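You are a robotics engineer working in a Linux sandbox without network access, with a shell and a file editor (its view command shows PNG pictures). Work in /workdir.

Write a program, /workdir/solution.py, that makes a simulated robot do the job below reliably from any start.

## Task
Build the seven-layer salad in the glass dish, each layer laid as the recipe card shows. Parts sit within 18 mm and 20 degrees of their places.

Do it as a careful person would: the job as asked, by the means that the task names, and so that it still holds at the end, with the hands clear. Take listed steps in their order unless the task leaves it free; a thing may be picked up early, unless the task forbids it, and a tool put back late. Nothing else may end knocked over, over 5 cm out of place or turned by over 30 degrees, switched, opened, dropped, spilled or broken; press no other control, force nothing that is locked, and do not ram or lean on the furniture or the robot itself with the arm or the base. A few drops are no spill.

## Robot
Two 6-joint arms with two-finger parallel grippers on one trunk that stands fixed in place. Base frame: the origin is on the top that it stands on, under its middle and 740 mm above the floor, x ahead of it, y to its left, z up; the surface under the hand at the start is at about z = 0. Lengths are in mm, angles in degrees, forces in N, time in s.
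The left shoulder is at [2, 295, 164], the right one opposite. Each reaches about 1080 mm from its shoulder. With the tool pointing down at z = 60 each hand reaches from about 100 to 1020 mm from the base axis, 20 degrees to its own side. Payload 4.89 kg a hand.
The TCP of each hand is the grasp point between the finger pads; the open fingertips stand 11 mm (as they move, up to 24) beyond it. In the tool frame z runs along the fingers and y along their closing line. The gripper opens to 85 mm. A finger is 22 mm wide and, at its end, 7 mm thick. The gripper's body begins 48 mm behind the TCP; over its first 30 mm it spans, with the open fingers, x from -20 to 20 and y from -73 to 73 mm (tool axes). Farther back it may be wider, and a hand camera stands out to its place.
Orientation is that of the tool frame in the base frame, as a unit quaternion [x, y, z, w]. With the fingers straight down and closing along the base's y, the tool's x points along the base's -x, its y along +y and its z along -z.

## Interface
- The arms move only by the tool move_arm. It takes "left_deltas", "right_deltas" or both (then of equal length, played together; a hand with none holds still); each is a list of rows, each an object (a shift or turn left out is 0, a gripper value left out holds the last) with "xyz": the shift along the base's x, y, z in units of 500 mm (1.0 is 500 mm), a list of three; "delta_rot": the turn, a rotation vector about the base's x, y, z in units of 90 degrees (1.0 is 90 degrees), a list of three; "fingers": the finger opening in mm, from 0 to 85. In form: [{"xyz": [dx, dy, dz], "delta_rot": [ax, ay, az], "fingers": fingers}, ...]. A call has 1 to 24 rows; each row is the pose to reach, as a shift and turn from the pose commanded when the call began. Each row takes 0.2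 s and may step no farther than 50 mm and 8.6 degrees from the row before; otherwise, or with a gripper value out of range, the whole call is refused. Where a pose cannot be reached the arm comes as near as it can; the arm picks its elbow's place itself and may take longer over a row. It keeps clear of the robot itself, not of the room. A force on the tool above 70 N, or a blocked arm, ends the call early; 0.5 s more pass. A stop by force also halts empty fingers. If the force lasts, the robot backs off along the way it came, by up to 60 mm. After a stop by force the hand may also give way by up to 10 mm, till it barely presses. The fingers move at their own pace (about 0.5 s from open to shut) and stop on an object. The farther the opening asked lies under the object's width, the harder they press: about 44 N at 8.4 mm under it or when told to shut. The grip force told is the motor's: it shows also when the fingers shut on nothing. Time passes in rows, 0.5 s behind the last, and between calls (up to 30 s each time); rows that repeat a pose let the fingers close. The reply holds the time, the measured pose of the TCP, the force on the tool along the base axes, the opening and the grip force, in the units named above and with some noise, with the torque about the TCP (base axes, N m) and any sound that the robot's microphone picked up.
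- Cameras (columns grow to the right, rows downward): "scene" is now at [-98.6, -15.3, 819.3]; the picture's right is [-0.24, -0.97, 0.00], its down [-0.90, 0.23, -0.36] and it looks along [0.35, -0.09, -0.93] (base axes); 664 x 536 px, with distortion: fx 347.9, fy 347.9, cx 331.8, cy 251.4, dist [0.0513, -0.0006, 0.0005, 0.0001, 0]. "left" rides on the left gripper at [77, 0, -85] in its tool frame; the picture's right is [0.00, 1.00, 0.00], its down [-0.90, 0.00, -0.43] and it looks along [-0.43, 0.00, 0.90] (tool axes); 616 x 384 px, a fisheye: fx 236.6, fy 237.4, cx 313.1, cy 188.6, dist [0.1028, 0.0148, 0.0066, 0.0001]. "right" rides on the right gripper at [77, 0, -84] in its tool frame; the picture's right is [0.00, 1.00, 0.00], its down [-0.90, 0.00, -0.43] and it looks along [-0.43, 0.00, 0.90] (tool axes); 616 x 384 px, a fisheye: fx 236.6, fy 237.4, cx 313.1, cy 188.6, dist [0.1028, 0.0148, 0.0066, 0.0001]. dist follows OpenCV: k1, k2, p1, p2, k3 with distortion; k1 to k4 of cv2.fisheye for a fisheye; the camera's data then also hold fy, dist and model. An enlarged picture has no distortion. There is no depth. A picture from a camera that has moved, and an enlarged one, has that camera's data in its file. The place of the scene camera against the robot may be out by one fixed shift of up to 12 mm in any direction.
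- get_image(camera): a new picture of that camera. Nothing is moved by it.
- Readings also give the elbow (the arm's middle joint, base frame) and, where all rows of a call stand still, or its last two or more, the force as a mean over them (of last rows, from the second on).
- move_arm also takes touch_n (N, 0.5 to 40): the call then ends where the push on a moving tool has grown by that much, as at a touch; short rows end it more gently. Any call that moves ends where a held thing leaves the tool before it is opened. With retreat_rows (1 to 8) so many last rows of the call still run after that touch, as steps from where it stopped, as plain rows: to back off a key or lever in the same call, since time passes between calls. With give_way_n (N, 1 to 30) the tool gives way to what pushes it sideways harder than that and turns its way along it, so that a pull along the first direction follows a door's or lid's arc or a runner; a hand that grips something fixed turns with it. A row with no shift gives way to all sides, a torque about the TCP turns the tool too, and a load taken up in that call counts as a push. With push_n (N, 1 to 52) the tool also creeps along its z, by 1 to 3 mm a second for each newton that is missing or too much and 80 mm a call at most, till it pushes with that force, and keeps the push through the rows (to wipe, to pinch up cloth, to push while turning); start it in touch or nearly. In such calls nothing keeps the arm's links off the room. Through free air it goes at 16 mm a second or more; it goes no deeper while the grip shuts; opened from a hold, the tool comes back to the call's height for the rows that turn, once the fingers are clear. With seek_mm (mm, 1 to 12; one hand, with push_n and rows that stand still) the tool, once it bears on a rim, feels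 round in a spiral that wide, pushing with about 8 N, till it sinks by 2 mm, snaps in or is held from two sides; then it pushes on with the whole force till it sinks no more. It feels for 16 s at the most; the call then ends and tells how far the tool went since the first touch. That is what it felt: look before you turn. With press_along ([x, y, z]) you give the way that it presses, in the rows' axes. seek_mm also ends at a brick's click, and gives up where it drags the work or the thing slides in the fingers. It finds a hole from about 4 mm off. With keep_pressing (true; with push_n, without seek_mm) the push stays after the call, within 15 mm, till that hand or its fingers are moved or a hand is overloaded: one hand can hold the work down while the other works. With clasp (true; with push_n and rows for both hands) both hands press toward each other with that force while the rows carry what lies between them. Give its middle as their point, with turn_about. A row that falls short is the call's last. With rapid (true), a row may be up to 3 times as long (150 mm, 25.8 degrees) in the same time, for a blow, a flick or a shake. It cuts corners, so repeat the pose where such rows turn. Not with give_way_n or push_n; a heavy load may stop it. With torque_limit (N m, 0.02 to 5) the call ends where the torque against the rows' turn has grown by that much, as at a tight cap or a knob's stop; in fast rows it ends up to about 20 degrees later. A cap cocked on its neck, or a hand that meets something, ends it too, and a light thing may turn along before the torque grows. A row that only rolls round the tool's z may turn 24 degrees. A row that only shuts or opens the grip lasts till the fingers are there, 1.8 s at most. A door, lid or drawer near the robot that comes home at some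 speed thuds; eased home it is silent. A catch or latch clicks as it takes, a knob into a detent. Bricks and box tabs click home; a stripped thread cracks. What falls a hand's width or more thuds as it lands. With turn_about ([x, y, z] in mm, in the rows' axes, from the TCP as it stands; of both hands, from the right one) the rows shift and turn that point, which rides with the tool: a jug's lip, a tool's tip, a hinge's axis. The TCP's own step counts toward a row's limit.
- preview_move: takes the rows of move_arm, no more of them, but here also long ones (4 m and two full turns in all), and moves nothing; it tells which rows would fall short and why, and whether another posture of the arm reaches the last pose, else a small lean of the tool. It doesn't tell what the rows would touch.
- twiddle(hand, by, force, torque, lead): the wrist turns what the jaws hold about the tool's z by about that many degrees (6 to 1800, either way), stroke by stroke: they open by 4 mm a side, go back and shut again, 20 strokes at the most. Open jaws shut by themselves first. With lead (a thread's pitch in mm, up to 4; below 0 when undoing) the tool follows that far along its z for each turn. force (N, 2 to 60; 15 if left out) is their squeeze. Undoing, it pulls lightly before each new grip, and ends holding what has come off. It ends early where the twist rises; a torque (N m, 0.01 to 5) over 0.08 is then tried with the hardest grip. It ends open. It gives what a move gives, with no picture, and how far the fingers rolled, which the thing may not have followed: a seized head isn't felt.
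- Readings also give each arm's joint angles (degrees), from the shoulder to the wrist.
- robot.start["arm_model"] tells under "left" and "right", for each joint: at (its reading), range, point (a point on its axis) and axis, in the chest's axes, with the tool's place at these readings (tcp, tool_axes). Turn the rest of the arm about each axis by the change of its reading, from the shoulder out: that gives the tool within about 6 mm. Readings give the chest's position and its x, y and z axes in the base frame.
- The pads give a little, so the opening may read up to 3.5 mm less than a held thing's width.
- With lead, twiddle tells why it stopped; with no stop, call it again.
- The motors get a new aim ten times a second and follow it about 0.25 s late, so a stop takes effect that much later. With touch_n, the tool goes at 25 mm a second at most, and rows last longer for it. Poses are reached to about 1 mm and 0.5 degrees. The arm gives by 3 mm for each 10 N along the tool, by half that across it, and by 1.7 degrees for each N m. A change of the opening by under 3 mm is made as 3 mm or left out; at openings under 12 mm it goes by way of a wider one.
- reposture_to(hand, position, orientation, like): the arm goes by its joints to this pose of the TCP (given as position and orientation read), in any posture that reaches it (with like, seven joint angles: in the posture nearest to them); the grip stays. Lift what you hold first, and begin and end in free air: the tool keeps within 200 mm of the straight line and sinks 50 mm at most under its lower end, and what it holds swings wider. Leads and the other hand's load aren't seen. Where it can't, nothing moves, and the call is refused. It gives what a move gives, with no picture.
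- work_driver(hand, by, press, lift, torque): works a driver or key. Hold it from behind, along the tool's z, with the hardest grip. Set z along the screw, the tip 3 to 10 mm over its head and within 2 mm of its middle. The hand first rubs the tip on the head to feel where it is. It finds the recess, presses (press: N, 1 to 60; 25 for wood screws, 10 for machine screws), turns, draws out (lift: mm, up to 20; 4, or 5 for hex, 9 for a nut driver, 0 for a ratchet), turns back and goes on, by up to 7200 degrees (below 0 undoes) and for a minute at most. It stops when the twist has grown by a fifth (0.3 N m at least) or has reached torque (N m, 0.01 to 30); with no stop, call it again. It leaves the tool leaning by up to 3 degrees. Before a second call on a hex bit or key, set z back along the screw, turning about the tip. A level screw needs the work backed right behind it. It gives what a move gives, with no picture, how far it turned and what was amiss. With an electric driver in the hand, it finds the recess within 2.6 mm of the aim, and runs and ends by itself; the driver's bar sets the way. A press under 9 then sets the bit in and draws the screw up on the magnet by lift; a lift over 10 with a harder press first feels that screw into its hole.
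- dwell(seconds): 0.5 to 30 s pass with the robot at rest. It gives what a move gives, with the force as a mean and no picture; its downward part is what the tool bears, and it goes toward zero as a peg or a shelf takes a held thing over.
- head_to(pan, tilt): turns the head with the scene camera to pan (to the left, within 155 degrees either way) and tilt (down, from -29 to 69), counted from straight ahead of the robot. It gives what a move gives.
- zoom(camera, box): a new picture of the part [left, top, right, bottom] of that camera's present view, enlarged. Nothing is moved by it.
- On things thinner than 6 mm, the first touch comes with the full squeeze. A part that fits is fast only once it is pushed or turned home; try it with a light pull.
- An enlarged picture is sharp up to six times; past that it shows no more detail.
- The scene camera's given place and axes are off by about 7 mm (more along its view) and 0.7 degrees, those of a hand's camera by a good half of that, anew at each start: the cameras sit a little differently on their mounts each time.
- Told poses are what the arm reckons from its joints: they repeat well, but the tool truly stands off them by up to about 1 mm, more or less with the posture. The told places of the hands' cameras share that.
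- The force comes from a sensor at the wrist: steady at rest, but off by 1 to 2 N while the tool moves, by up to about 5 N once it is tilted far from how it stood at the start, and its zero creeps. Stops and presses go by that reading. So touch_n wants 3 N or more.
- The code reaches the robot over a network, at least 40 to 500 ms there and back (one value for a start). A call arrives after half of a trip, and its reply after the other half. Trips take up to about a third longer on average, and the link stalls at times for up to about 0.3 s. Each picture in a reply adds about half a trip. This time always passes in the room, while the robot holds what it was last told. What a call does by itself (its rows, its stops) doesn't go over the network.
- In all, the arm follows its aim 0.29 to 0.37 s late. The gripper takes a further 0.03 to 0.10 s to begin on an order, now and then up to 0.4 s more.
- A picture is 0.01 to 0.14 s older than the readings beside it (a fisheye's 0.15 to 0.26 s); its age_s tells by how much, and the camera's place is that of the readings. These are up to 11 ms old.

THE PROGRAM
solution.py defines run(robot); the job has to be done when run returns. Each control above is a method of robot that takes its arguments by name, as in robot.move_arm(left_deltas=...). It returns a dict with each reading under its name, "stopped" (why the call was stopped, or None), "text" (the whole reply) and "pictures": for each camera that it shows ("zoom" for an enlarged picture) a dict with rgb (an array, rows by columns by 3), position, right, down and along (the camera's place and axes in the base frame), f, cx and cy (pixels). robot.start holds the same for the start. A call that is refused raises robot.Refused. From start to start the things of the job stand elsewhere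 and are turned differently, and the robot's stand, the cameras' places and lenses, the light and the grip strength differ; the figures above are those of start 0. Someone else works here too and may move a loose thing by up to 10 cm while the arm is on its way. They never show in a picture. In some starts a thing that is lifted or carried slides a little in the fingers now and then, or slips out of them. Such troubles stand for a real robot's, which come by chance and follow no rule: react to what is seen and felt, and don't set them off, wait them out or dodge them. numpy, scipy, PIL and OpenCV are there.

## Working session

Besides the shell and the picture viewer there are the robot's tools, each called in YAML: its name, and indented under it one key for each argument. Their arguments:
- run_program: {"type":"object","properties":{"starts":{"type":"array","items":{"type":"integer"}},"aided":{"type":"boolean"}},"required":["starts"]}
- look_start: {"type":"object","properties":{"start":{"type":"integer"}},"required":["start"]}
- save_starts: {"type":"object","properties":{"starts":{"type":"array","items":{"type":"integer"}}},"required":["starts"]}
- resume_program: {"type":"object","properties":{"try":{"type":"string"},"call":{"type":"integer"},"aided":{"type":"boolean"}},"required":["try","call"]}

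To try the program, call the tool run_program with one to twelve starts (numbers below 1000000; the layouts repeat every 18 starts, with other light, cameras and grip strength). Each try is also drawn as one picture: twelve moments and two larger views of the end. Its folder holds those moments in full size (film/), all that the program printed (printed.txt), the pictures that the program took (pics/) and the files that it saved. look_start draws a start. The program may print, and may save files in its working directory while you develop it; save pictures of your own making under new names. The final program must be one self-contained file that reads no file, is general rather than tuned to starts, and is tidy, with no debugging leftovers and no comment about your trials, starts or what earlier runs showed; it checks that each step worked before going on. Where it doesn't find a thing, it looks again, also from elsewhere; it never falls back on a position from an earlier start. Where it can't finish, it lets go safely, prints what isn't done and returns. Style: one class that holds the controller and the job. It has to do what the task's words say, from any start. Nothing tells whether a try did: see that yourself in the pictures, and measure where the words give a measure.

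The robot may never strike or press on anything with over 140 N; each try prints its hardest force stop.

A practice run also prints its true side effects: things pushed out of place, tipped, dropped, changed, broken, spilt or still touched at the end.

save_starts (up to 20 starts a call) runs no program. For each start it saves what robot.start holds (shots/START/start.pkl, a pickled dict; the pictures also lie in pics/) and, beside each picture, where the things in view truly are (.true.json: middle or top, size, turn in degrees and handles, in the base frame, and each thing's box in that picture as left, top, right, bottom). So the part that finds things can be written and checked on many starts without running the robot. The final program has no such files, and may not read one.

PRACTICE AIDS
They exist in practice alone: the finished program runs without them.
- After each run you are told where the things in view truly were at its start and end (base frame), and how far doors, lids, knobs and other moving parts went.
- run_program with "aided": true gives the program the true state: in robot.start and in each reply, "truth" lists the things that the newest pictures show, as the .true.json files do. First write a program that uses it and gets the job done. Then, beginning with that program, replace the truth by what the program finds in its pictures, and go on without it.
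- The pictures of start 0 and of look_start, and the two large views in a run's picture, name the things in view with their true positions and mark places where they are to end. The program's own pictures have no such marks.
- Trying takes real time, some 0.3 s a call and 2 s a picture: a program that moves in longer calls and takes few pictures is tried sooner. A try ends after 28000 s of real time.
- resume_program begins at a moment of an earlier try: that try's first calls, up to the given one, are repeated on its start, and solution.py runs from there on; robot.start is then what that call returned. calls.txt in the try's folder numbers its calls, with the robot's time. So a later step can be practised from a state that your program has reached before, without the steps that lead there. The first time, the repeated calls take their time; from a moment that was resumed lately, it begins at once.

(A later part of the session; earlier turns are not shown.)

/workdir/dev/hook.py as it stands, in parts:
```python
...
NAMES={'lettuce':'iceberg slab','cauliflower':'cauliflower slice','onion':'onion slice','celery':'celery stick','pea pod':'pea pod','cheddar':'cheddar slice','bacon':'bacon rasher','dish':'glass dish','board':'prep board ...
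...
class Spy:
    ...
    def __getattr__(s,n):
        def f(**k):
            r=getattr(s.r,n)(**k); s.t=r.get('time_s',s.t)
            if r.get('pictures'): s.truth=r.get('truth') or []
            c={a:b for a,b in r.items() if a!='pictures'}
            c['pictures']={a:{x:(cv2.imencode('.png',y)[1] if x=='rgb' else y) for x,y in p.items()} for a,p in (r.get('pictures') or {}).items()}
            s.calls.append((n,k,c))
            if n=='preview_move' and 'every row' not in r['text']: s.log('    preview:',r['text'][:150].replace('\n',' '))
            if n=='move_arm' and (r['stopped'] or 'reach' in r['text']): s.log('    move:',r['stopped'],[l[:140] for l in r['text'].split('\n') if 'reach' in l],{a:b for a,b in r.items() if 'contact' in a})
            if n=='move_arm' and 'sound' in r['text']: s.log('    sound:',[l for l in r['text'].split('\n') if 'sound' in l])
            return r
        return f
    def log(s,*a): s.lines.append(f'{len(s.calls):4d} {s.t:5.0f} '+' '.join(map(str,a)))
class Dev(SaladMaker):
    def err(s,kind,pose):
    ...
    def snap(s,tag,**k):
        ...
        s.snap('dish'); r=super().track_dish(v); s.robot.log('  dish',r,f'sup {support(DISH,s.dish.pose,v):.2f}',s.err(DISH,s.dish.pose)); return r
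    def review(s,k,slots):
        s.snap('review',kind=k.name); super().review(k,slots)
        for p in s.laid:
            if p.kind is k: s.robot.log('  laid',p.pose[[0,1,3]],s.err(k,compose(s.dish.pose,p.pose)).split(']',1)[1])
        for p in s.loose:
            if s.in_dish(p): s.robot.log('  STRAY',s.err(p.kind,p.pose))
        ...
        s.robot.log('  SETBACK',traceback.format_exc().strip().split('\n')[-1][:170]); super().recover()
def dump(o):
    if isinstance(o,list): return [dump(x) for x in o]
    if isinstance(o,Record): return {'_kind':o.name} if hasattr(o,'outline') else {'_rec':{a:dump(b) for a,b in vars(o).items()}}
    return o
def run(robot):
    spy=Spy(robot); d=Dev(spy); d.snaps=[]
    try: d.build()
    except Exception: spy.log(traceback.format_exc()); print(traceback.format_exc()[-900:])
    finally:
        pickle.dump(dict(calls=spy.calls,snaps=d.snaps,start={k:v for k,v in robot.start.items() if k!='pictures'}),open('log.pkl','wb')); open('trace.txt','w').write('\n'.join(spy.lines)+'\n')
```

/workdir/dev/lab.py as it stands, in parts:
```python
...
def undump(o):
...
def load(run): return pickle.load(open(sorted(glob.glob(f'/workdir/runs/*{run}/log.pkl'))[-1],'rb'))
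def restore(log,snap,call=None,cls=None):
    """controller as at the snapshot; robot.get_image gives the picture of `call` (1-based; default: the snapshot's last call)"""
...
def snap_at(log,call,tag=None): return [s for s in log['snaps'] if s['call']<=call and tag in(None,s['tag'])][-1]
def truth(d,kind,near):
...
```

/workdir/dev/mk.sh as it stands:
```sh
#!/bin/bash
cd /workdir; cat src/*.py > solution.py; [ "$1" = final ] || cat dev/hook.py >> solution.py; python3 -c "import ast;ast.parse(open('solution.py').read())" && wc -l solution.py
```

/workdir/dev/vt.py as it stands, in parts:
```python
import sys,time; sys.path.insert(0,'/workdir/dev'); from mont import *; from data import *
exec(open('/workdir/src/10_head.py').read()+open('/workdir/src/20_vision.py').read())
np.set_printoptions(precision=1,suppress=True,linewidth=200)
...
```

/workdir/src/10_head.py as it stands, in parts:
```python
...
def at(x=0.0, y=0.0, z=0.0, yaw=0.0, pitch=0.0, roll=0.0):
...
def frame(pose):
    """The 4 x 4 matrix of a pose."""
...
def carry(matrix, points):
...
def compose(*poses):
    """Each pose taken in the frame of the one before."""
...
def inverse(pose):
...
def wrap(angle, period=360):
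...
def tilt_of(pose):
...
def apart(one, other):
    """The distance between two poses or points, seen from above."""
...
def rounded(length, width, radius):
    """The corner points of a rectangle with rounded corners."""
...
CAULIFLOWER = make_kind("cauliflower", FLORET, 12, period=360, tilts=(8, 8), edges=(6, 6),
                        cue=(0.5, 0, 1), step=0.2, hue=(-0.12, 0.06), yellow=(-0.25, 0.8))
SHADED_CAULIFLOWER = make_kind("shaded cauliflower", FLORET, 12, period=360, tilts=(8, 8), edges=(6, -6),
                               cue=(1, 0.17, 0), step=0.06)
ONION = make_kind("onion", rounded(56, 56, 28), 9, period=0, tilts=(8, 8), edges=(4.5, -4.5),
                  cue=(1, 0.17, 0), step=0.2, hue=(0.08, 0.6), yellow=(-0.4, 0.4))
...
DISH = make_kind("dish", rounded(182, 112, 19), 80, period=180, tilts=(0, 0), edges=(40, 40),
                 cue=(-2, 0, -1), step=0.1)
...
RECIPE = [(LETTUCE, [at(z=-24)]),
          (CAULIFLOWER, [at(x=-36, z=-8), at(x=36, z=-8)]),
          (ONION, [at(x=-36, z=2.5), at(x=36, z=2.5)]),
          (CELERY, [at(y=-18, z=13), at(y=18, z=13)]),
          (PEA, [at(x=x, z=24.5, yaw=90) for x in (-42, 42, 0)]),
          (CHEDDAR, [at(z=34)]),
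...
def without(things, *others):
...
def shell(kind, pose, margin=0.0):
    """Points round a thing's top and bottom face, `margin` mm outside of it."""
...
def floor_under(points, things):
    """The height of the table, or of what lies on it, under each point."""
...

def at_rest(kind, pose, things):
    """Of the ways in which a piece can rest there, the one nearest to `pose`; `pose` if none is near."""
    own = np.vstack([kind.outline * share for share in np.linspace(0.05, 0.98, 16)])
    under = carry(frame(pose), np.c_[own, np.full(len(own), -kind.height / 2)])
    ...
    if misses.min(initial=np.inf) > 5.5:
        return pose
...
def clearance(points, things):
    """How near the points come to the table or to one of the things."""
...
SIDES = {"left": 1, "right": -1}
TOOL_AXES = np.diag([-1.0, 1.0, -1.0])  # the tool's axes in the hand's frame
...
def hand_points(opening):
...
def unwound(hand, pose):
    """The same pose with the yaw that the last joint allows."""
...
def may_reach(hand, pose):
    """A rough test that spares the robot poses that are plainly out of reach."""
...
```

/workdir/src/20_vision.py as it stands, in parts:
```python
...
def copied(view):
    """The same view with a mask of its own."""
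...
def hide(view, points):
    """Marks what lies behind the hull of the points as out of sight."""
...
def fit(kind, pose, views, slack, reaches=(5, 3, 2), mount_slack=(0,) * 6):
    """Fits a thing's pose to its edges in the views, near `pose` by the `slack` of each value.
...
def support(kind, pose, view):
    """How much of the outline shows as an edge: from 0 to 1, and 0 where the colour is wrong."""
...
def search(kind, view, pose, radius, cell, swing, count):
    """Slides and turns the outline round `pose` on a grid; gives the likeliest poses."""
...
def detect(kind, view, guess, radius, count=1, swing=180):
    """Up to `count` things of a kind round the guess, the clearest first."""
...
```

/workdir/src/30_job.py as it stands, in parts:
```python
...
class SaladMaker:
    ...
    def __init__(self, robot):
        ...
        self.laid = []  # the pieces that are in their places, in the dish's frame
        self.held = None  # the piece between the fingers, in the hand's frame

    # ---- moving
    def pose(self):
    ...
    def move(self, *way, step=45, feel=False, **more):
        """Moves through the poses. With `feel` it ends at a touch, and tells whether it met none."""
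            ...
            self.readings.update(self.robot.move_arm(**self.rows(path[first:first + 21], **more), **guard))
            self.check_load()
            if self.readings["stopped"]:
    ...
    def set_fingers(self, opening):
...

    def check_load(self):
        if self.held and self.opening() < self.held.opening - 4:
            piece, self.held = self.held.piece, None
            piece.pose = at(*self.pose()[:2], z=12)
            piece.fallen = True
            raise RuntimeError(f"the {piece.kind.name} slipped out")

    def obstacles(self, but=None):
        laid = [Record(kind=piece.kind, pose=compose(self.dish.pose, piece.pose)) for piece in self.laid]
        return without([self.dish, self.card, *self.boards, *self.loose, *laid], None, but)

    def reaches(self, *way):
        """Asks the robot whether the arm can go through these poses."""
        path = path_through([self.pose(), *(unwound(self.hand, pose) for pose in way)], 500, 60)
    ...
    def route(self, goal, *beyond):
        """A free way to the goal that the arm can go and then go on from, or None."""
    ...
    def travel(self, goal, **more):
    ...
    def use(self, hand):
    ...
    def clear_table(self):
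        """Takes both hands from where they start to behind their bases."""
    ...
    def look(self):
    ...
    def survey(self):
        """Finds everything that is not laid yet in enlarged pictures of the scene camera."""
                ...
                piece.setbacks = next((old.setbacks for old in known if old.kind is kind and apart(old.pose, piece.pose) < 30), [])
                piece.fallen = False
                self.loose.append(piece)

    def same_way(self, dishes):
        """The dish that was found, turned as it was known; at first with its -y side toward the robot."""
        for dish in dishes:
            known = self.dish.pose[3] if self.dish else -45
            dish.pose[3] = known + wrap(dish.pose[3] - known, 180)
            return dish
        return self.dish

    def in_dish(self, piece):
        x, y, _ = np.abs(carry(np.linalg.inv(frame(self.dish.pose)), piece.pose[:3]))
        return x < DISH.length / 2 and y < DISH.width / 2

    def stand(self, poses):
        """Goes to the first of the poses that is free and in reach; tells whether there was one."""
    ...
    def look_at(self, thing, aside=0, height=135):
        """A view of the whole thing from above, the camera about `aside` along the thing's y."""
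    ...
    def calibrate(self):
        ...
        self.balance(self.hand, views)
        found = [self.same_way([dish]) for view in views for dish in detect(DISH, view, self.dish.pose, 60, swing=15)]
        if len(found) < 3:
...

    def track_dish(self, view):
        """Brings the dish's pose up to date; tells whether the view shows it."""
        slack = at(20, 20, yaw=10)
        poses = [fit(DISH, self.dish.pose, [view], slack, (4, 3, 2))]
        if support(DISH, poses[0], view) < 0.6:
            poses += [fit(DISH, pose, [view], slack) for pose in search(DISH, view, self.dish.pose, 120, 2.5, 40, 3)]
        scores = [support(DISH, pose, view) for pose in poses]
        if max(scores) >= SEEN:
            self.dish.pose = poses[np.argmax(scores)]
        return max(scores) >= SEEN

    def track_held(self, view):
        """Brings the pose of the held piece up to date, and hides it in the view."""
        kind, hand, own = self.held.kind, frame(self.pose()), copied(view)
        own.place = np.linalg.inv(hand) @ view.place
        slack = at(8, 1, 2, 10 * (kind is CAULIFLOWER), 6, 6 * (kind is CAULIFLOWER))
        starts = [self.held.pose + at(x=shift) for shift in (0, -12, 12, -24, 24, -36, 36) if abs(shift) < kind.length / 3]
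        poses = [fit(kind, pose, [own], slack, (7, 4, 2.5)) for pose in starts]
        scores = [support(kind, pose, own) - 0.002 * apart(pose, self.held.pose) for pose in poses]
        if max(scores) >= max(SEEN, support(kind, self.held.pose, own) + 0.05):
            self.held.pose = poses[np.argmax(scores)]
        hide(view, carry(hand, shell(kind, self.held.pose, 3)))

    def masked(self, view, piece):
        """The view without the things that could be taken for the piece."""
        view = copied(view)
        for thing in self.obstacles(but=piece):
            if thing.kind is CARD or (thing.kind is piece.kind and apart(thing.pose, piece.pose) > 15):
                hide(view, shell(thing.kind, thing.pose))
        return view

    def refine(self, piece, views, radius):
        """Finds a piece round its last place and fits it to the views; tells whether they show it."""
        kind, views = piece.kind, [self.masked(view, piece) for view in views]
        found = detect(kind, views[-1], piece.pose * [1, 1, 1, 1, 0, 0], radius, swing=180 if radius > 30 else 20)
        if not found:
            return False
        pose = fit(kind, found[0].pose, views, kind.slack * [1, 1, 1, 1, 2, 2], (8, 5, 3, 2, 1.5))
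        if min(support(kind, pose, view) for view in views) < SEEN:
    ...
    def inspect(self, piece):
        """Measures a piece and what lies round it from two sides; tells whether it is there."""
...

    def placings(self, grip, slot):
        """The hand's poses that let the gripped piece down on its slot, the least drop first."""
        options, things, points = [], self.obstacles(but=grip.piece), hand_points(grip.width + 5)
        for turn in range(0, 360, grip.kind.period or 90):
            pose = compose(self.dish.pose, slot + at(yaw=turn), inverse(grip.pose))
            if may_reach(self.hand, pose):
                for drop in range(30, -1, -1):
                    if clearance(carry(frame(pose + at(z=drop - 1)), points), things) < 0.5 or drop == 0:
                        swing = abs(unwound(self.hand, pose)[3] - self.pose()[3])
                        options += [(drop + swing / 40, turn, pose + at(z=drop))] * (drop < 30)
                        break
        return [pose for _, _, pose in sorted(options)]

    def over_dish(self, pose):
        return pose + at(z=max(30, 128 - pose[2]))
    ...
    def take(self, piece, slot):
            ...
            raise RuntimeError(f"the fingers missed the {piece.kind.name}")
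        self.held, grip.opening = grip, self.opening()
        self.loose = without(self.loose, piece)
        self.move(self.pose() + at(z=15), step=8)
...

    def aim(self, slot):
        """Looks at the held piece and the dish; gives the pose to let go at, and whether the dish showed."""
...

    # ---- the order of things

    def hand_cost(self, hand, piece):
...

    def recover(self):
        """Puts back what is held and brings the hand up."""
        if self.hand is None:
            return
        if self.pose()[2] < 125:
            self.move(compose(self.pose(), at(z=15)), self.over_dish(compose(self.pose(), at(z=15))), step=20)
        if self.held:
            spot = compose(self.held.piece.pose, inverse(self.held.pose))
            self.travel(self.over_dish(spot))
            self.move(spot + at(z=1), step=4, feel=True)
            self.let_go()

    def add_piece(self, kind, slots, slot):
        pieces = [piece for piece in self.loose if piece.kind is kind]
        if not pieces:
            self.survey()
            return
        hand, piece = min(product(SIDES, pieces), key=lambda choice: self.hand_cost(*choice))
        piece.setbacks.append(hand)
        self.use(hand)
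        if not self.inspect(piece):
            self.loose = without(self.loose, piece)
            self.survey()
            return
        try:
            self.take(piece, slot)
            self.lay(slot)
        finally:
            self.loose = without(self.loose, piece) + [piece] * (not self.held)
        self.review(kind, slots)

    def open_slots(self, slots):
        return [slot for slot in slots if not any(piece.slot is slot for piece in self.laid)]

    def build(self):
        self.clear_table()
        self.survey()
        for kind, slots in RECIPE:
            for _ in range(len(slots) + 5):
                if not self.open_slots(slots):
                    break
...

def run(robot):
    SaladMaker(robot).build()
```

View /workdir/tmp/a.png

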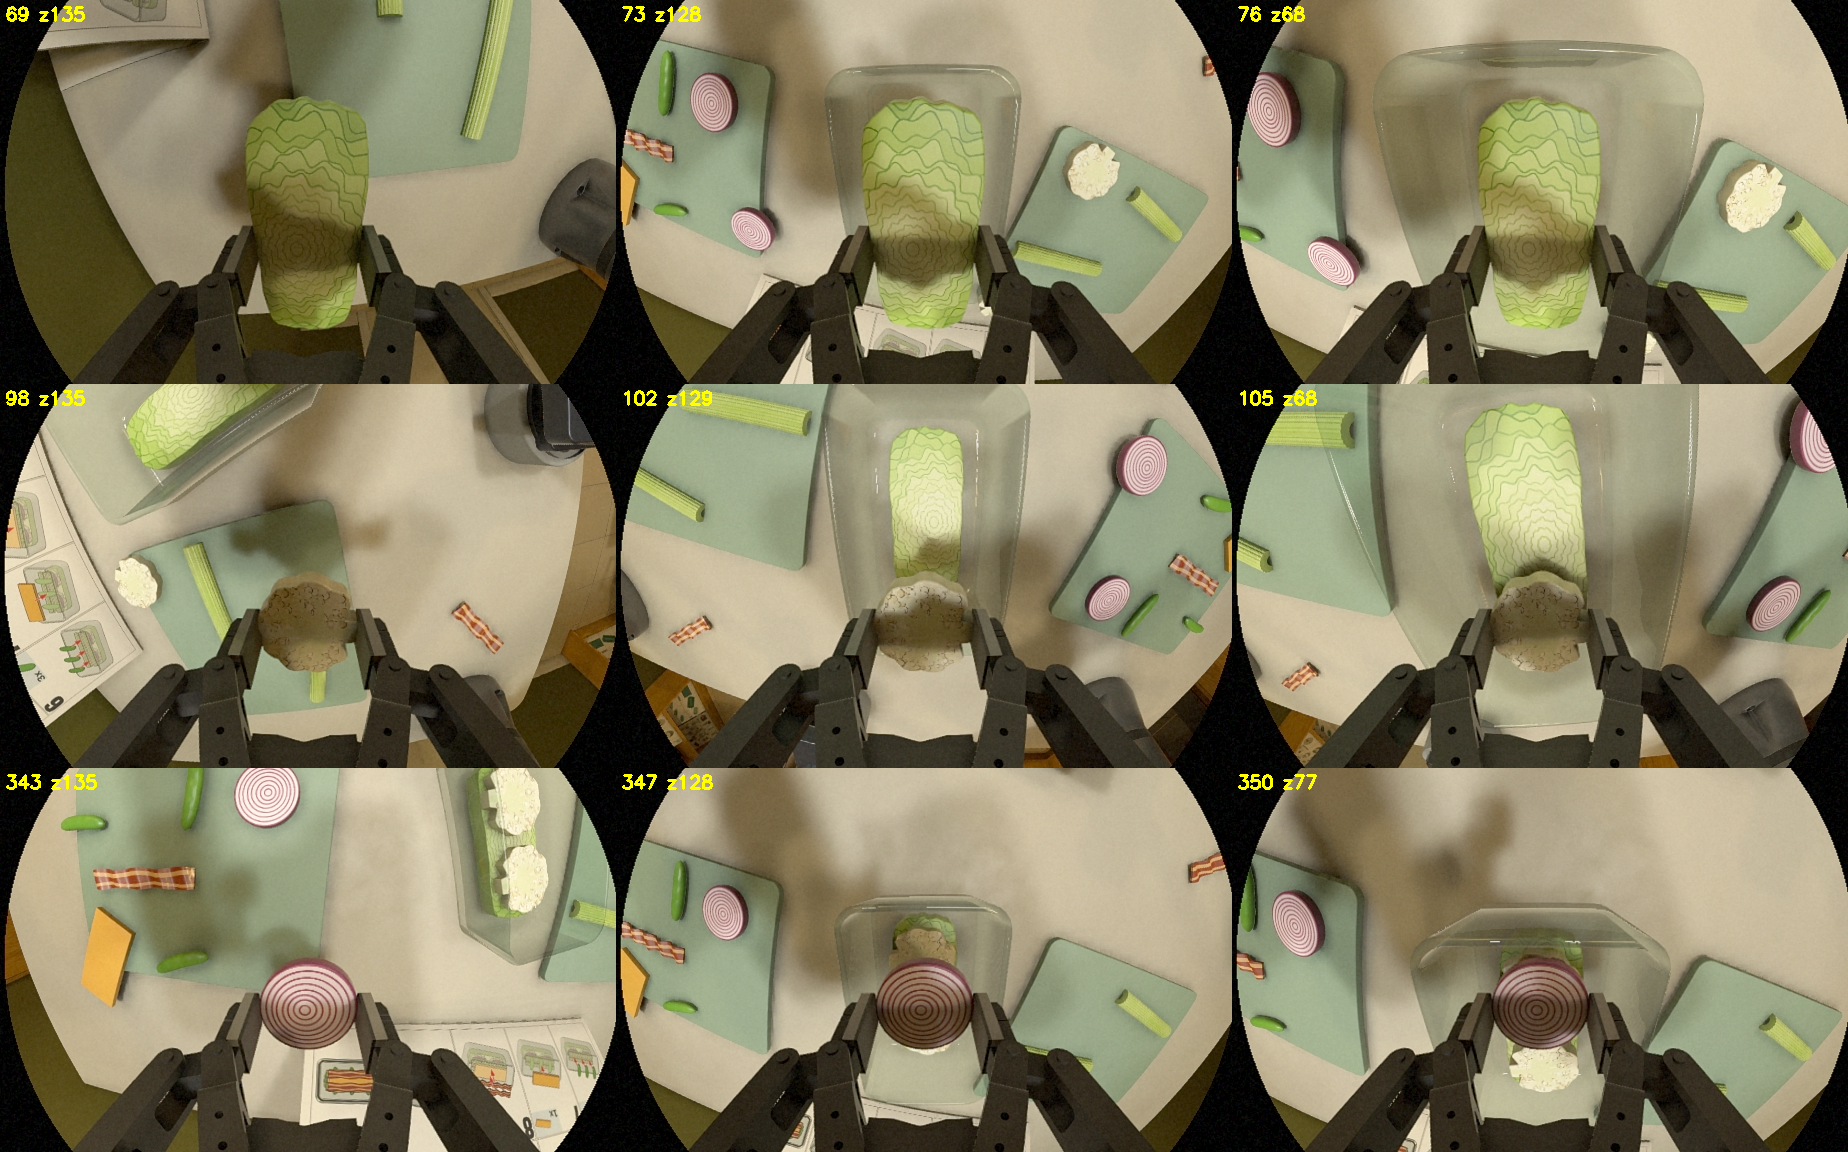

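```bash
cd /workdir/dev && cat > e_held.py <<'EOF'
from lab import *
log=load(sys.argv[1])
rng=np.random.default_rng(0)
res={}
for sn in log['snaps']:
    if sn['tag']!='held': continue
    d=restore(log,sn); v=d.look(); k=d.held.kind
    pl=snap_at(log,sn['call'],'plan')
    # nominal hold = first held snapshot after the plan
    first=[s for s in log['snaps'] if s['tag']=='held' and s['call']>pl['call']][0]
    nominal=undump(first['state']['held']).pose
    t=truth(d,k,compose(d.pose(),nominal))
    if t is None: continue
    own=copied(v); own.place=np.linalg.inv(frame(d.pose()))@v.place
    kk=SHADED_CAULIFLOWER if k is CAULIFLOWER else k
    out=[]
    for zs in (0.25,):
        slack=at(8,1,zs,10*(k is CAULIFLOWER),4,0)
        starts=[nominal+at(x=s) for s in (0,-12,12,-24,24,-36,36) if abs(s)<k.length/3]
        poses=[fit(kk,p,[own],slack,(7,4,2.5)) for p in starts]
        sc=[support(kk,p,own) for p in poses]; b=int(np.argmax(np.array(sc)-0.002*np.array([apart(p,nominal) for p in poses])))
        w=compose(d.pose(),poses[b]); e=carry(frame(d.pose()*[0,0,0,1,1,1]).T,w[:3]-t[:3])
        out.append(f'{e} yaw {wrap(w[3]-t[3],k.period or 1e-6):5.1f} pitch {poses[b][4]:5.1f} sc {sc[b]:.2f} nom {support(kk,nominal,own):.2f}')
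    w=compose(d.pose(),nominal); e=carry(frame(d.pose()*[0,0,0,1,1,1]).T,w[:3]-t[:3])
    print(sn['call'],k.name[:4],f'z{d.pose()[2]:.0f}','nomerr',e,*out)
EOF
python3 e_held.py 010_start1013 | awk 'NR%2==1'
```

```text
69 lett z135 nomerr [ 0.3 -1.  -0.1] [ 0.8 -1.  -0.3] yaw   0.1 pitch  -1.1 sc 0.87 nom 0.82
76 lett z68 nomerr [ 1.2 -0.6 -0.5] [ 1.  -0.2 -0.8] yaw   0.1 pitch  -0.7 sc 0.84 nom 0.83
102 caul z129 nomerr [-0.  -0.1  0.1] [ 1.9 -0.6  0. ] yaw   2.6 pitch  -0.5 sc 0.59 nom 0.28
109 caul z128 nomerr [ 0.3  0.3 -0.2] [ 2.3 -0.2 -0.2] yaw   0.1 pitch   0.3 sc 0.59 nom 0.38
115 caul z128 nomerr [-0.7  0.2 -0.3] [ 1.7 -0.1 -0.4] yaw   0.7 pitch   0.3 sc 0.80 nom 0.33
141 caul z128 nomerr [-0.9 -0.5  0.5] [ 1.4 -0.7  0.4] yaw  -1.6 pitch   1.5 sc 0.84 nom 0.51
147 caul z128 nomerr [-0.2 -0.4 -0.6] [ 2.3 -0.5 -0.7] yaw  -0.8 pitch   0.5 sc 0.72 nom 0.40
153 caul z70 nomerr [-0.9 -0.5 -0.3] [ 1.8  0.1 -0.3] yaw  -0.4 pitch   0.2 sc 0.79 nom 0.35
184 caul z128 nomerr [ 1.  -0.1  0.3] [-0.6 -0.5  0.2] yaw  -0.7 pitch   1.4 sc 0.71 nom 0.40
209 caul z135 nomerr [0.5 0.4 0.3] [-0.1  0.   0.2] yaw  -2.5 pitch   0.6 sc 0.51 nom 0.48
216 caul z76 nomerr [0.7 0.7 0.1] [0.3 0.2 0. ] yaw  -2.0 pitch   2.1 sc 0.75 nom 0.66
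223 caul z70 nomerr [-0.1  0.   0.3] [-0.6 -0.1  0.2] yaw  -1.6 pitch   2.1 sc 0.79 nom 0.69
230 caul z128 nomerr [ 0.6 -0.3  0.1] [-0.3 -0.1  0. ] yaw   0.1 pitch   3.8 sc 0.72 nom 0.47
256 caul z134 nomerr [0.3 0.6 0.9] [ 0.1 -0.   0.8] yaw  -1.4 pitch   0.6 sc 0.56 nom 0.56
263 caul z127 nomerr [ 0.2  0.6 -0.1] [ 0.4  0.4 -0.2] yaw   1.6 pitch   2.4 sc 0.68 nom 0.62
270 caul z128 nomerr [-0.   0.6  0.9] [-0.2  0.6  0.8] yaw  -1.5 pitch   2.9 sc 0.71 nom 0.64
277 caul z128 nomerr [ 0.4 -0.3  0.6] [ 0.2 -0.6  0.5] yaw  -0.7 pitch   2.2 sc 0.76 nom 0.71
307 caul z135 nomerr [ 1.3 -1.   0.5] [ 2.3 -1.2  0.4] yaw  -1.8 pitch   0.8 sc 0.61 nom 0.56
314 caul z71 nomerr [-1.4 -0.2  0.3] [ 1.5 -0.   0.2] yaw  -0.1 pitch   0.8 sc 0.64 nom 0.38
321 caul z70 nomerr [-1.1 -1.1  0.6] [ 0.8 -0.8  0.5] yaw  -0.7 pitch  -0.4 sc 0.82 nom 0.50
347 onio z128 nomerr [-0.3  0.1  3.7] [1.4 1.1 3.5] yaw  -0.0 pitch   6.1 sc 0.81 nom 0.53
354 onio z128 nomerr [ 0.4 -0.4  3.2] [1.8 0.2 3.1] yaw  -0.0 pitch   5.1 sc 0.85 nom 0.55
360 onio z190 nomerr [ 0.4 -0.6  2.8] [1.5 0.4 2.7] yaw  -0.0 pitch   5.4 sc 0.81 nom 0.54
364 onio z128 nomerr [ 0.2 -0.4  3.8] [1.3 0.7 3.7] yaw  -0.0 pitch   6.4 sc 0.81 nom 0.44
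394 onio z128 nomerr [-0.7  1.   2.6] [0.1 1.9 2.5] yaw  -0.0 pitch   5.1 sc 0.51 nom 0.25
400 onio z190 nomerr [-0.5  0.8  2.2] [-0.3  2.6  2.2] yaw  -0.0 pitch   6.2 sc 0.59 nom 0.21
404 onio z128 nomerr [-0.5  0.3  2.5] [-0.8  0.4  2.5] yaw   0.0 pitch   8.9 sc 0.63 nom 0.22
429 onio z135 nomerr [-0.5  0.6  2.7] [-0.3  1.9  2.6] yaw   0.0 pitch   4.9 sc 0.66 nom 0.35
436 onio z79 nomerr [-0.3 -0.1  3. ] [ 1.  -0.5  2.9] yaw  -0.0 pitch   6.5 sc 0.78 nom 0.45
462 cele z128 nomerr [0.5 0.2 0.4] [1.3 0.1 0.4] yaw   0.3 pitch  -3.5 sc 0.85 nom 0.82
487 cele z135 nomerr [1.8 0.5 1. ] [1.1 1.  0.9] yaw  -0.6 pitch  -4.5 sc 0.88 nom 0.72
494 cele z88 nomerr [ 0.7 -0.2  0.4] [-0.2  0.2  0.5] yaw  -0.4 pitch  -3.7 sc 0.89 nom 0.81
524 pea  z128 nomerr [-1.5  0.1 -0.2] [ 3.3 -0.7 -0.2] yaw  -0.8 pitch  -1.0 sc 0.87 nom 0.56
552 pea  z135 nomerr [-0.8 -0.3  0.8] [-0.6 -1.   0.8] yaw   0.4 pitch   4.8 sc 0.82 nom 0.62
559 pea  z95 nomerr [-2.  -0.4  0.4] [-0.3 -1.3  0.4] yaw  -0.2 pitch   0.9 sc 0.90 nom 0.65
566 pea  z96 nomerr [-1.6  0.7  0.8] [ 0.1 -0.6  0.8] yaw  -0.2 pitch   1.1 sc 0.91 nom 0.51
573 pea  z97 nomerr [-1.7  0.5  0.4] [ 0.3 -0.8  0.4] yaw   0.3 pitch   1.6 sc 0.89 nom 0.50
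580 pea  z97 nomerr [-1.   0.   0.5] [ 1.1 -0.9  0.5] yaw   0.3 pitch   1.7 sc 0.90 nom 0.58
607 pea  z128 nomerr [-0.   0.1 -0.8] [-5.3 -1.  -0.9] yaw  -0.4 pitch  -4.7 sc 0.52 nom 0.00
614 pea  z128 nomerr [-0.6 -0.3 -1. ] [ 0.5 -1.5 -1. ] yaw  -0.3 pitch   1.6 sc 0.00 nom 0.00
```

```bash
cd /workdir && python3 - <<'EOF'
import re
h=open('src/10_head.py').read()
h=h.replace('rounded(56, 56, 28), 9, period=0','rounded(55, 55, 27.5), 9, period=0')
h=h.replace('''def at_rest(kind, pose, things):''','''def dropped(kind, pose, things):
    """Where a piece comes to lie if it falls flat from `pose`."""
    flat = pose * (1, 1, 0, 1, 0, 0)
    return flat + at(z=np.percentile(floor_under(carry(frame(flat), kind.face), things), 70) + kind.height / 2)


def at_rest(kind, pose, things):''')
open('src/10_head.py','w').write(h)

j=open('src/30_job.py').read()
def sub(name,new):
    global j
    m=re.search(r'    def '+name+r'\(.*?(?=\n    def |\n    # ----|\n\ndef run)',j,re.S); assert m,name
    j=j[:m.start()]+new.strip('\n')+'\n'+j[m.end():] if new else j[:m.start()]+j[m.end()+1:]
j=j.replace('''        self.held = None  # the piece between the fingers, in the hand's frame
''','''        self.held = None  # the grip on the piece between the fingers, its pose in the hand's frame
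        self.unchecked = None  # the piece that has left the fingers and has not been looked for yet
        self.searches = 0
''')
sub('check_load','''
    def check_load(self):
        if self.held and self.opening() < self.held.opening - 4:
            raise RuntimeError(f"the {self.give_up_load().kind.name} slipped out")

    def give_up_load(self):
        """Takes the held piece to lie under the hand from now on."""
        piece = self.held.piece
        piece.pose = dropped(piece.kind, compose(self.pose(), self.held.pose), without(self.obstacles(), self.card))
        self.loose.append(piece)
        self.held, self.unchecked = None, piece
        return piece
''')
j=j.replace('''                piece.fallen = False
                self.loose.append(piece)

    def same_way''','''                self.loose.append(piece)

    def sweep(self, kind):
        """Goes over the table with the hands' cameras till a piece of the kind shows."""
        for hand, side in SIDES.items():
            self.use(hand)
            for x, y in ((120, 100), (400, 120), (400, 420), (300, 640)):
                piece = Record(kind=kind, pose=at(x, y * side, 9 + kind.height / 2), setbacks=[])
                if self.stand(at(x + out, y * side, 270, yaw) for out in (0, 60) for yaw in (0, -45 * side)):
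                    if self.refine(piece, [self.look()], 260) and not self.in_dish(piece):
                        return self.loose.append(piece)

    def same_way''')
sub('track_dish','''
    def track_dish(self, view):
        """Brings the dish's pose up to date; tells whether the view shows it clearly."""
        slack = at(20, 20, yaw=10)
        poses = [fit(DISH, self.dish.pose, [view], slack, (4, 3, 2))]
        if support(DISH, poses[0], view) < 0.75:
            poses += [fit(DISH, pose, [view], slack) for pose in search(DISH, view, self.dish.pose, 120, 2.5, 45, 3)]
        scores = [support(DISH, pose, view) for pose in poses]
        if max(scores) >= 0.63:
            self.dish.pose = poses[np.argmax(scores)]
        return max(scores) >= 0.63

    def find_dish(self, turned):
        """A view of the dish's whole rim, if need be from higher up; the hand is turned as in `turned`."""
        rise = 105
        for _ in range(5):
            known = self.dish.pose
            aim = compose(np.r_[known[:2], 80, turned[3:]], at(37, 0, rise))
            view = self.look() if self.stand([aim]) else self.look_at(self.dish, height=rise + 85)
            if self.held:
                self.track_held(view)
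            if not self.track_dish(view):
                rise += 50
            elif apart(known, self.dish.pose) < 15:
                return view
        self.searches = max(self.searches, 0)
        raise RuntimeError("the dish is not where it was seen")
'''.replace("        self.searches = max(self.searches, 0)\n",""))
sub('track_held','''
    def track_held(self, view):
        """Brings the pose of the held piece up to date, and hides it in the view."""
        kind = SHADED_CAULIFLOWER if self.held.kind is CAULIFLOWER else self.held.kind
        hand, own, known = frame(self.pose()), copied(view), self.held.pose
        own.place = np.linalg.inv(hand) @ view.place
        slack = at(8, 1, 0.4, 10 * (kind is SHADED_CAULIFLOWER), 4)
        starts = [known + at(x=shift) for shift in (0, -12, 12, -24, 24, -36, 36) if abs(shift) < kind.length / 2]
        poses = [fit(kind, pose, [own], slack, (7, 4, 2.5)) for pose in starts]
        scores = [support(kind, pose, own) - 0.002 * apart(pose, known) for pose in poses]
        best = poses[np.argmax(scores)]
        if max(scores) >= 0.5 and (np.abs(best - known) > at(3, 3, 3, 4, 7, 7)).any():
            self.held.pose = best
        hide(view, carry(hand, shell(kind, best if max(scores) >= 0.5 else known, 3)))
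''')
sub('masked','''
    def masked(self, view, piece):
        """The view without the things that could be taken for the piece."""
        view = copied(view)
        for thing in without(self.obstacles(but=piece), self.dish, *self.boards):
            below = thing.kind is not piece.kind and self.in_dish(thing) and self.in_dish(piece)
            if not below and apart(thing.pose, piece.pose) > 15:
                hide(view, shell(thing.kind, thing.pose))
        return view
''')
j=j.replace('''        if not found:
            return False
        pose = fit''','''        if not found or radius > 30 and found[0].score < 0.5:
            return False
        pose = fit''')
sub('placings','''
    def placings(self, grip, slot):
        """The hand's poses that let the gripped piece down on its slot, the least drop and turn first."""
        options, things, points = [], self.obstacles(but=grip.piece), hand_points(grip.width + 5)
        for turn in range(0, 360, grip.kind.period or 90):
            pose = compose(self.dish.pose, slot + at(yaw=turn), inverse(grip.pose))
            drop = 32
            while drop > 1 and clearance(carry(frame(pose + at(z=drop - 2)), points), things) > 1:
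                drop -= 1
            if drop < 32 and may_reach(self.hand, pose):
                swing = abs(unwound(self.hand, pose)[3] - self.pose()[3])
                options.append((drop + swing / 40, turn, pose + at(z=drop)))
        return [pose for _, _, pose in sorted(options)]
''')
i=j.index('    def aim(self, slot)'); k=j.index('    # ---- the order of things')
j=j[:i]+'''    def placing_near(self, slot, known):
        """The pose to let go at, turned about as the `known` one."""
        for pose in self.placings(self.held, slot):
            if abs(wrap(pose[3] - known[3])) < 45:
                return pose
        raise RuntimeError(f"the {self.held.kind.name} cannot be laid as it is held")

    def lay(self, slot):
        """Carries the held piece to its slot and lets it go there."""
        name = self.held.kind.name
        placing = next((pose for pose in self.placings(self.held, slot) if self.route(self.over_dish(pose), pose)), None)
        if placing is None:
            raise RuntimeError(f"the {name} cannot be brought to the dish")
        for _ in range(3):
            self.find_dish(placing)
            placing = self.placing_near(slot, placing)
            self.travel(self.over_dish(placing))
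            if self.move(placing + at(z=10), step=5, feel=True):
                view = self.look()
                self.track_held(view)
                placing = self.placing_near(slot, placing)
                rim = fit(DISH, self.dish.pose, [view], at(0.5, 0.5, yaw=0.2), (3, 2))
                if (support(DISH, rim, view) > 0.25 and apart(placing, self.pose()) < 7
                        and np.abs(wrap(placing - self.pose())[3:]).max() < 10):
                    self.move(placing, step=2, feel=True)
                    return self.let_go()
            self.move(self.over_dish(self.pose()), step=20)
        raise RuntimeError(f"the {name} does not go down into the dish")

    def let_go(self):
        """Opens a little and rises."""
        opening = max(self.held.width, self.opening()) + 5
        self.give_up_load()
        self.set_fingers(opening)
        self.move(self.pose() + at(z=12), step=6)
        self.move(self.over_dish(self.pose()), step=25)

    def count_in(self, piece, slots):
        """Counts a piece as laid if it lies flat on an open slot; tells whether it does."""
        own = compose(inverse(self.dish.pose), piece.pose)
        for slot in self.open_slots(slots):
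            turn = wrap(own[3] - slot[3], piece.kind.period) if piece.kind.period else 0
            if np.linalg.norm((own - slot)[:3]) < 10 and abs(turn) < 12 and tilt_of(own) < 10:
                self.loose = without(self.loose, piece)
                piece.pose, piece.slot = at(*own[:2], slot[2], own[3]), slot
                self.laid.append(piece)
                return True
        return False

    def review(self, piece, slots):
        """Looks into the dish for a piece that has left the fingers, and for the others of its layer."""
        if apart(piece.pose, self.dish.pose) < 170:
            view = self.find_dish(self.pose())
            layer = [other for other in self.laid if other.kind is piece.kind]
            self.laid, self.loose = without(self.laid, *layer), self.loose + layer
            for other in layer:
                other.pose = compose(self.dish.pose, other.pose)
            for other in layer:
                if self.refine(other, [view], 20):
                    self.count_in(other, slots)
            if self.in_dish(piece) and self.refine(piece, [view], 20) or self.find_in_dish(piece, view, slots):
                self.count_in(piece, slots)
        self.unchecked = None

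    def find_in_dish(self, piece, view, slots):
        known, piece.pose = piece.pose, compose(self.dish.pose, at(z=slots[0][2]))
        if self.refine(piece, [view], 80) and self.in_dish(piece):
            return True
        piece.pose = known
        return False

'''+j[k:]
i=j.index('    def recover(self)'); k=j.index('def run(robot)')
j=j[:i]+'''    def recover(self):
        """After a setback: brings the hand up and puts back what it holds."""
        if self.hand and self.pose()[2] < 120:
            backed = compose(self.pose(), at(z=15))
            self.move(backed, self.over_dish(backed), step=20)
        if self.held:
            self.travel(self.over_dish(self.held.taken))
            self.move(self.held.taken + at(z=1), step=4, feel=True)
            self.let_go()

    def add_piece(self, kind, slots):
        """Takes the handiest piece of the kind to the first open slot, or searches for one."""
        pieces = [piece for piece in self.loose if piece.kind is kind]
        if not pieces:
            self.searches += 1
            return self.survey() if self.searches % 2 else self.sweep(kind)
        hand, piece = min(product(SIDES, pieces), key=lambda choice: self.hand_cost(*choice))
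        piece.setbacks.append(hand)
        self.use(hand)
        if not self.inspect(piece):
            self.loose = without(self.loose, piece)
            raise RuntimeError(f"the {kind.name} is not where it was seen")
        if not self.count_in(piece, slots):
            slot = self.open_slots(slots)[0]
            self.take(piece, slot)
            self.lay(slot)

    def open_slots(self, slots):
        return [slot for slot in slots if not any(piece.slot is slot for piece in self.laid)]

    def attempt(self, step, *arguments):
        """Runs a step; tells whether it went through."""
        try:
            step(*arguments)
        except (RuntimeError, self.robot.Refused) as setback:
            print(f"Setback: {setback}.")
            return False
        return True

    def advance(self, kind, slots):
        """Does the next thing that a layer needs."""
        self.recover()
        if self.unchecked:
            self.review(self.unchecked, slots)
        else:
            self.add_piece(kind, slots)

    def build(self):
        self.clear_table()
        self.survey()
        for kind, slots in RECIPE:
            for _ in range(2 * len(slots) + 14):
                if self.open_slots(slots):
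                    self.attempt(self.advance, kind, slots)
            if self.open_slots(slots):
                print(f"Not done: the {kind.name} layer and those above it.")
                break
        self.attempt(self.recover)
        self.attempt(self.park)


'''+j[k:]
j=j.replace("for view in views for dish in detect(DISH, view, self.dish.pose, 60, swing=15)]","for view in views for dish in detect(DISH, view, self.dish.pose, 130, swing=40)]")
j=j.replace("""        self.held, grip.opening = grip, self.opening()
""","""        grip.pose = compose(inverse(self.pose()), grip.taken, grip.pose) * (0, 0, 1, 0, 0, 0) + grip.pose * (1, 1, 0, 1, 1, 1)
        self.held, grip.opening = grip, self.opening()
""") if False else j
open('src/30_job.py','w').write(j)

k=open('dev/hook.py').read()
i=k.index("    def review(s,k,slots)"); e=k.index("def dump(o)")
k=k[:i]+'''    def count_in(s,p,slots):
        w=p.pose.copy(); r=super().count_in(p,slots)
        s.robot.log('  laid' if r else '  not in place',compose(inverse(s.dish.pose),w)[[0,1,3]],s.err(p.kind,w).split(']',1)[1]) if r or s.in_dish(p) else 0
        return r
    def review(s,p,slots):
        s.snap('review'); super().review(p,slots)
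        for p in s.loose:
            if s.in_dish(p): s.robot.log('  STRAY',s.err(p.kind,p.pose))
    def sweep(s,k): s.robot.log('SWEEP',k.name); super().sweep(k)
    def let_go(s): s.snap('letgo'); super().let_go()
    def attempt(s,step,*a):
        def f():
            try: step(*a)
            except Exception as e: s.robot.log('  SETBACK',repr(e)[:170]); raise
        return super().attempt(f)
'''+k[e:]
k=k.replace("""            if r.get('pictures'): s.truth=r.get('truth') or []
""","""            if r.get('pictures'):
                s.truth=r.get('truth') or []
""")
open('dev/hook.py','w').write(k)
EOF
grep -n "fallen" src/*.py; python3 - <<'EOF'
import pickle,json
log=pickle.load(open('/workdir/runs/010_start1013/log.pkl','rb'))
c=[c for n,k,c in log['calls'] if n=='get_image'][3]
print(c['truth'][0]); print([ (n,len(c.get('truth') or [])) for n,k,c in log['calls'][20:32]])
EOF
dev/mk.sh
```

```text
{'name': 'glass dish', 'centre': [292.0, -61.0, 40.0], 'size': [182.0, 112.0, 80.0], 'yaw': 15.0, 'tilt': 0, 'foot_top_z': [0.0, 80.0]}
[('get_image', 16), ('preview_move', 16), ('move_arm', 16), ('get_image', 16), ('preview_move', 16), ('move_arm', 16), ('get_image', 16), ('preview_move', 16), ('move_arm', 16), ('get_image', 16), ('preview_move', 16), ('move_arm', 16)]
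1135 solution.py
```

```bash
cd /workdir && python3 - <<'EOF'
import pickle,json,numpy as np
log=pickle.load(open('/workdir/runs/010_start1013/log.pkl','rb'))
for n,k,c in log['calls'][60:80]:
    print(n,list(c['pictures']),[t['centre'] for t in c.get('truth') or [] if t['name']=='iceberg slab'],len(c.get('truth') or []))
EOF
```

```text
preview_move [] [[440.0, 307.0, 22.0]] 16
move_arm [] [[440.0, 307.0, 22.0]] 16
get_image ['right'] [[440.0, 307.0, 22.0]] 16
move_arm [] [[440.0, 307.0, 22.0]] 16
move_arm [] [[440.0, 307.0, 22.0]] 16
move_arm [] [[439.0, 307.0, 22.0]] 16
move_arm [] [[439.0, 307.0, 37.0]] 16
move_arm [] [[440.0, 306.0, 114.0]] 16
get_image ['right'] [[440.0, 306.0, 114.0]] 16
preview_move [] [[440.0, 306.0, 114.0]] 16
preview_move [] [[440.0, 306.0, 114.0]] 16
move_arm [] [[289.0, -61.0, 107.0]] 16
get_image ['right'] [[289.0, -61.0, 107.0]] 16
move_arm [] [[292.0, -60.0, 108.0]] 16
move_arm [] [[291.0, -61.0, 47.0]] 16
get_image ['right'] [[291.0, -61.0, 47.0]] 16
move_arm [] [[291.0, -60.0, 38.0]] 16
move_arm [] [[291.0, -61.0, 16.0]] 16
move_arm [] [[291.0, -61.0, 16.0]] 16
move_arm [] [[291.0, -61.0, 16.0]] 16
```

```bash
cd /workdir && python3 - <<'EOF'
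k=open('dev/hook.py').read()
k=k.replace("""            if r.get('pictures'):
                s.truth=r.get('truth') or []
""","""            if n=='move_arm' and r.get('truth'): s.watch(r)
            s.truth=r.get('truth') or []
""")
k=k.replace("""    def log(s,*a):""","""    def watch(s,r):
        d=s.d; h=d.hand
        if not h: return
        M=np.eye(4); M[:3,:3]=Rotation.from_quat(r[h+'_orientation']).as_matrix()@TOOL_AXES; M[:3,3]=r[h+'_position']; old=s.truth; own=None
        if d.held:
            T=[t for t in r['truth'] if t['name']==NAMES[d.held.kind.name]]
            if T:
                own=min(T,key=lambda t:np.linalg.norm(t['centre']-M[:3,3])); p=carry(np.linalg.inv(M),own['centre'])
                if s.inhand is not None and np.linalg.norm(p-s.inhand)>2.8: s.log('    SLIDE',own['name'],s.inhand,'->',p,'tilt',own['tilt'],'w',r[h+'_width'],'tcp',M[:3,3])
                s.inhand=p
        else: s.inhand=None
        for t in r['truth']:
            O=[o for o in old if o['name']==t['name']]
            if t is own or len(O)!=sum(x['name']==t['name'] for x in r['truth']): continue
            o=min(O,key=lambda o:np.linalg.norm(np.subtract(o['centre'],t['centre'])))
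            if apart(o['centre'],t['centre'])>3.5 or abs(o['tilt']-t['tilt'])>12: s.log('    MOVED',t['name'],o['centre'],o['yaw'],o['tilt'],'->',t['centre'],t['yaw'],t['tilt'],'tcp',np.array(d.readings[h+'_position']),'->',M[:3,3])
    def log(s,*a):""")
k=k.replace("spy=Spy(robot); d=Dev(spy);","spy=Spy(robot); d=spy.d=Dev(spy); spy.inhand=None;")
# lighter logs: jpeg-free but skip unchanged
open('dev/hook.py','w').write(k)
EOF
dev/mk.sh; df -h /workdir | tail -1; du -sh runs/010*
```

```text
1151 solution.py
/dev/vda        252G  1.9G   80G   3% /
116M	runs/010_start1013
```

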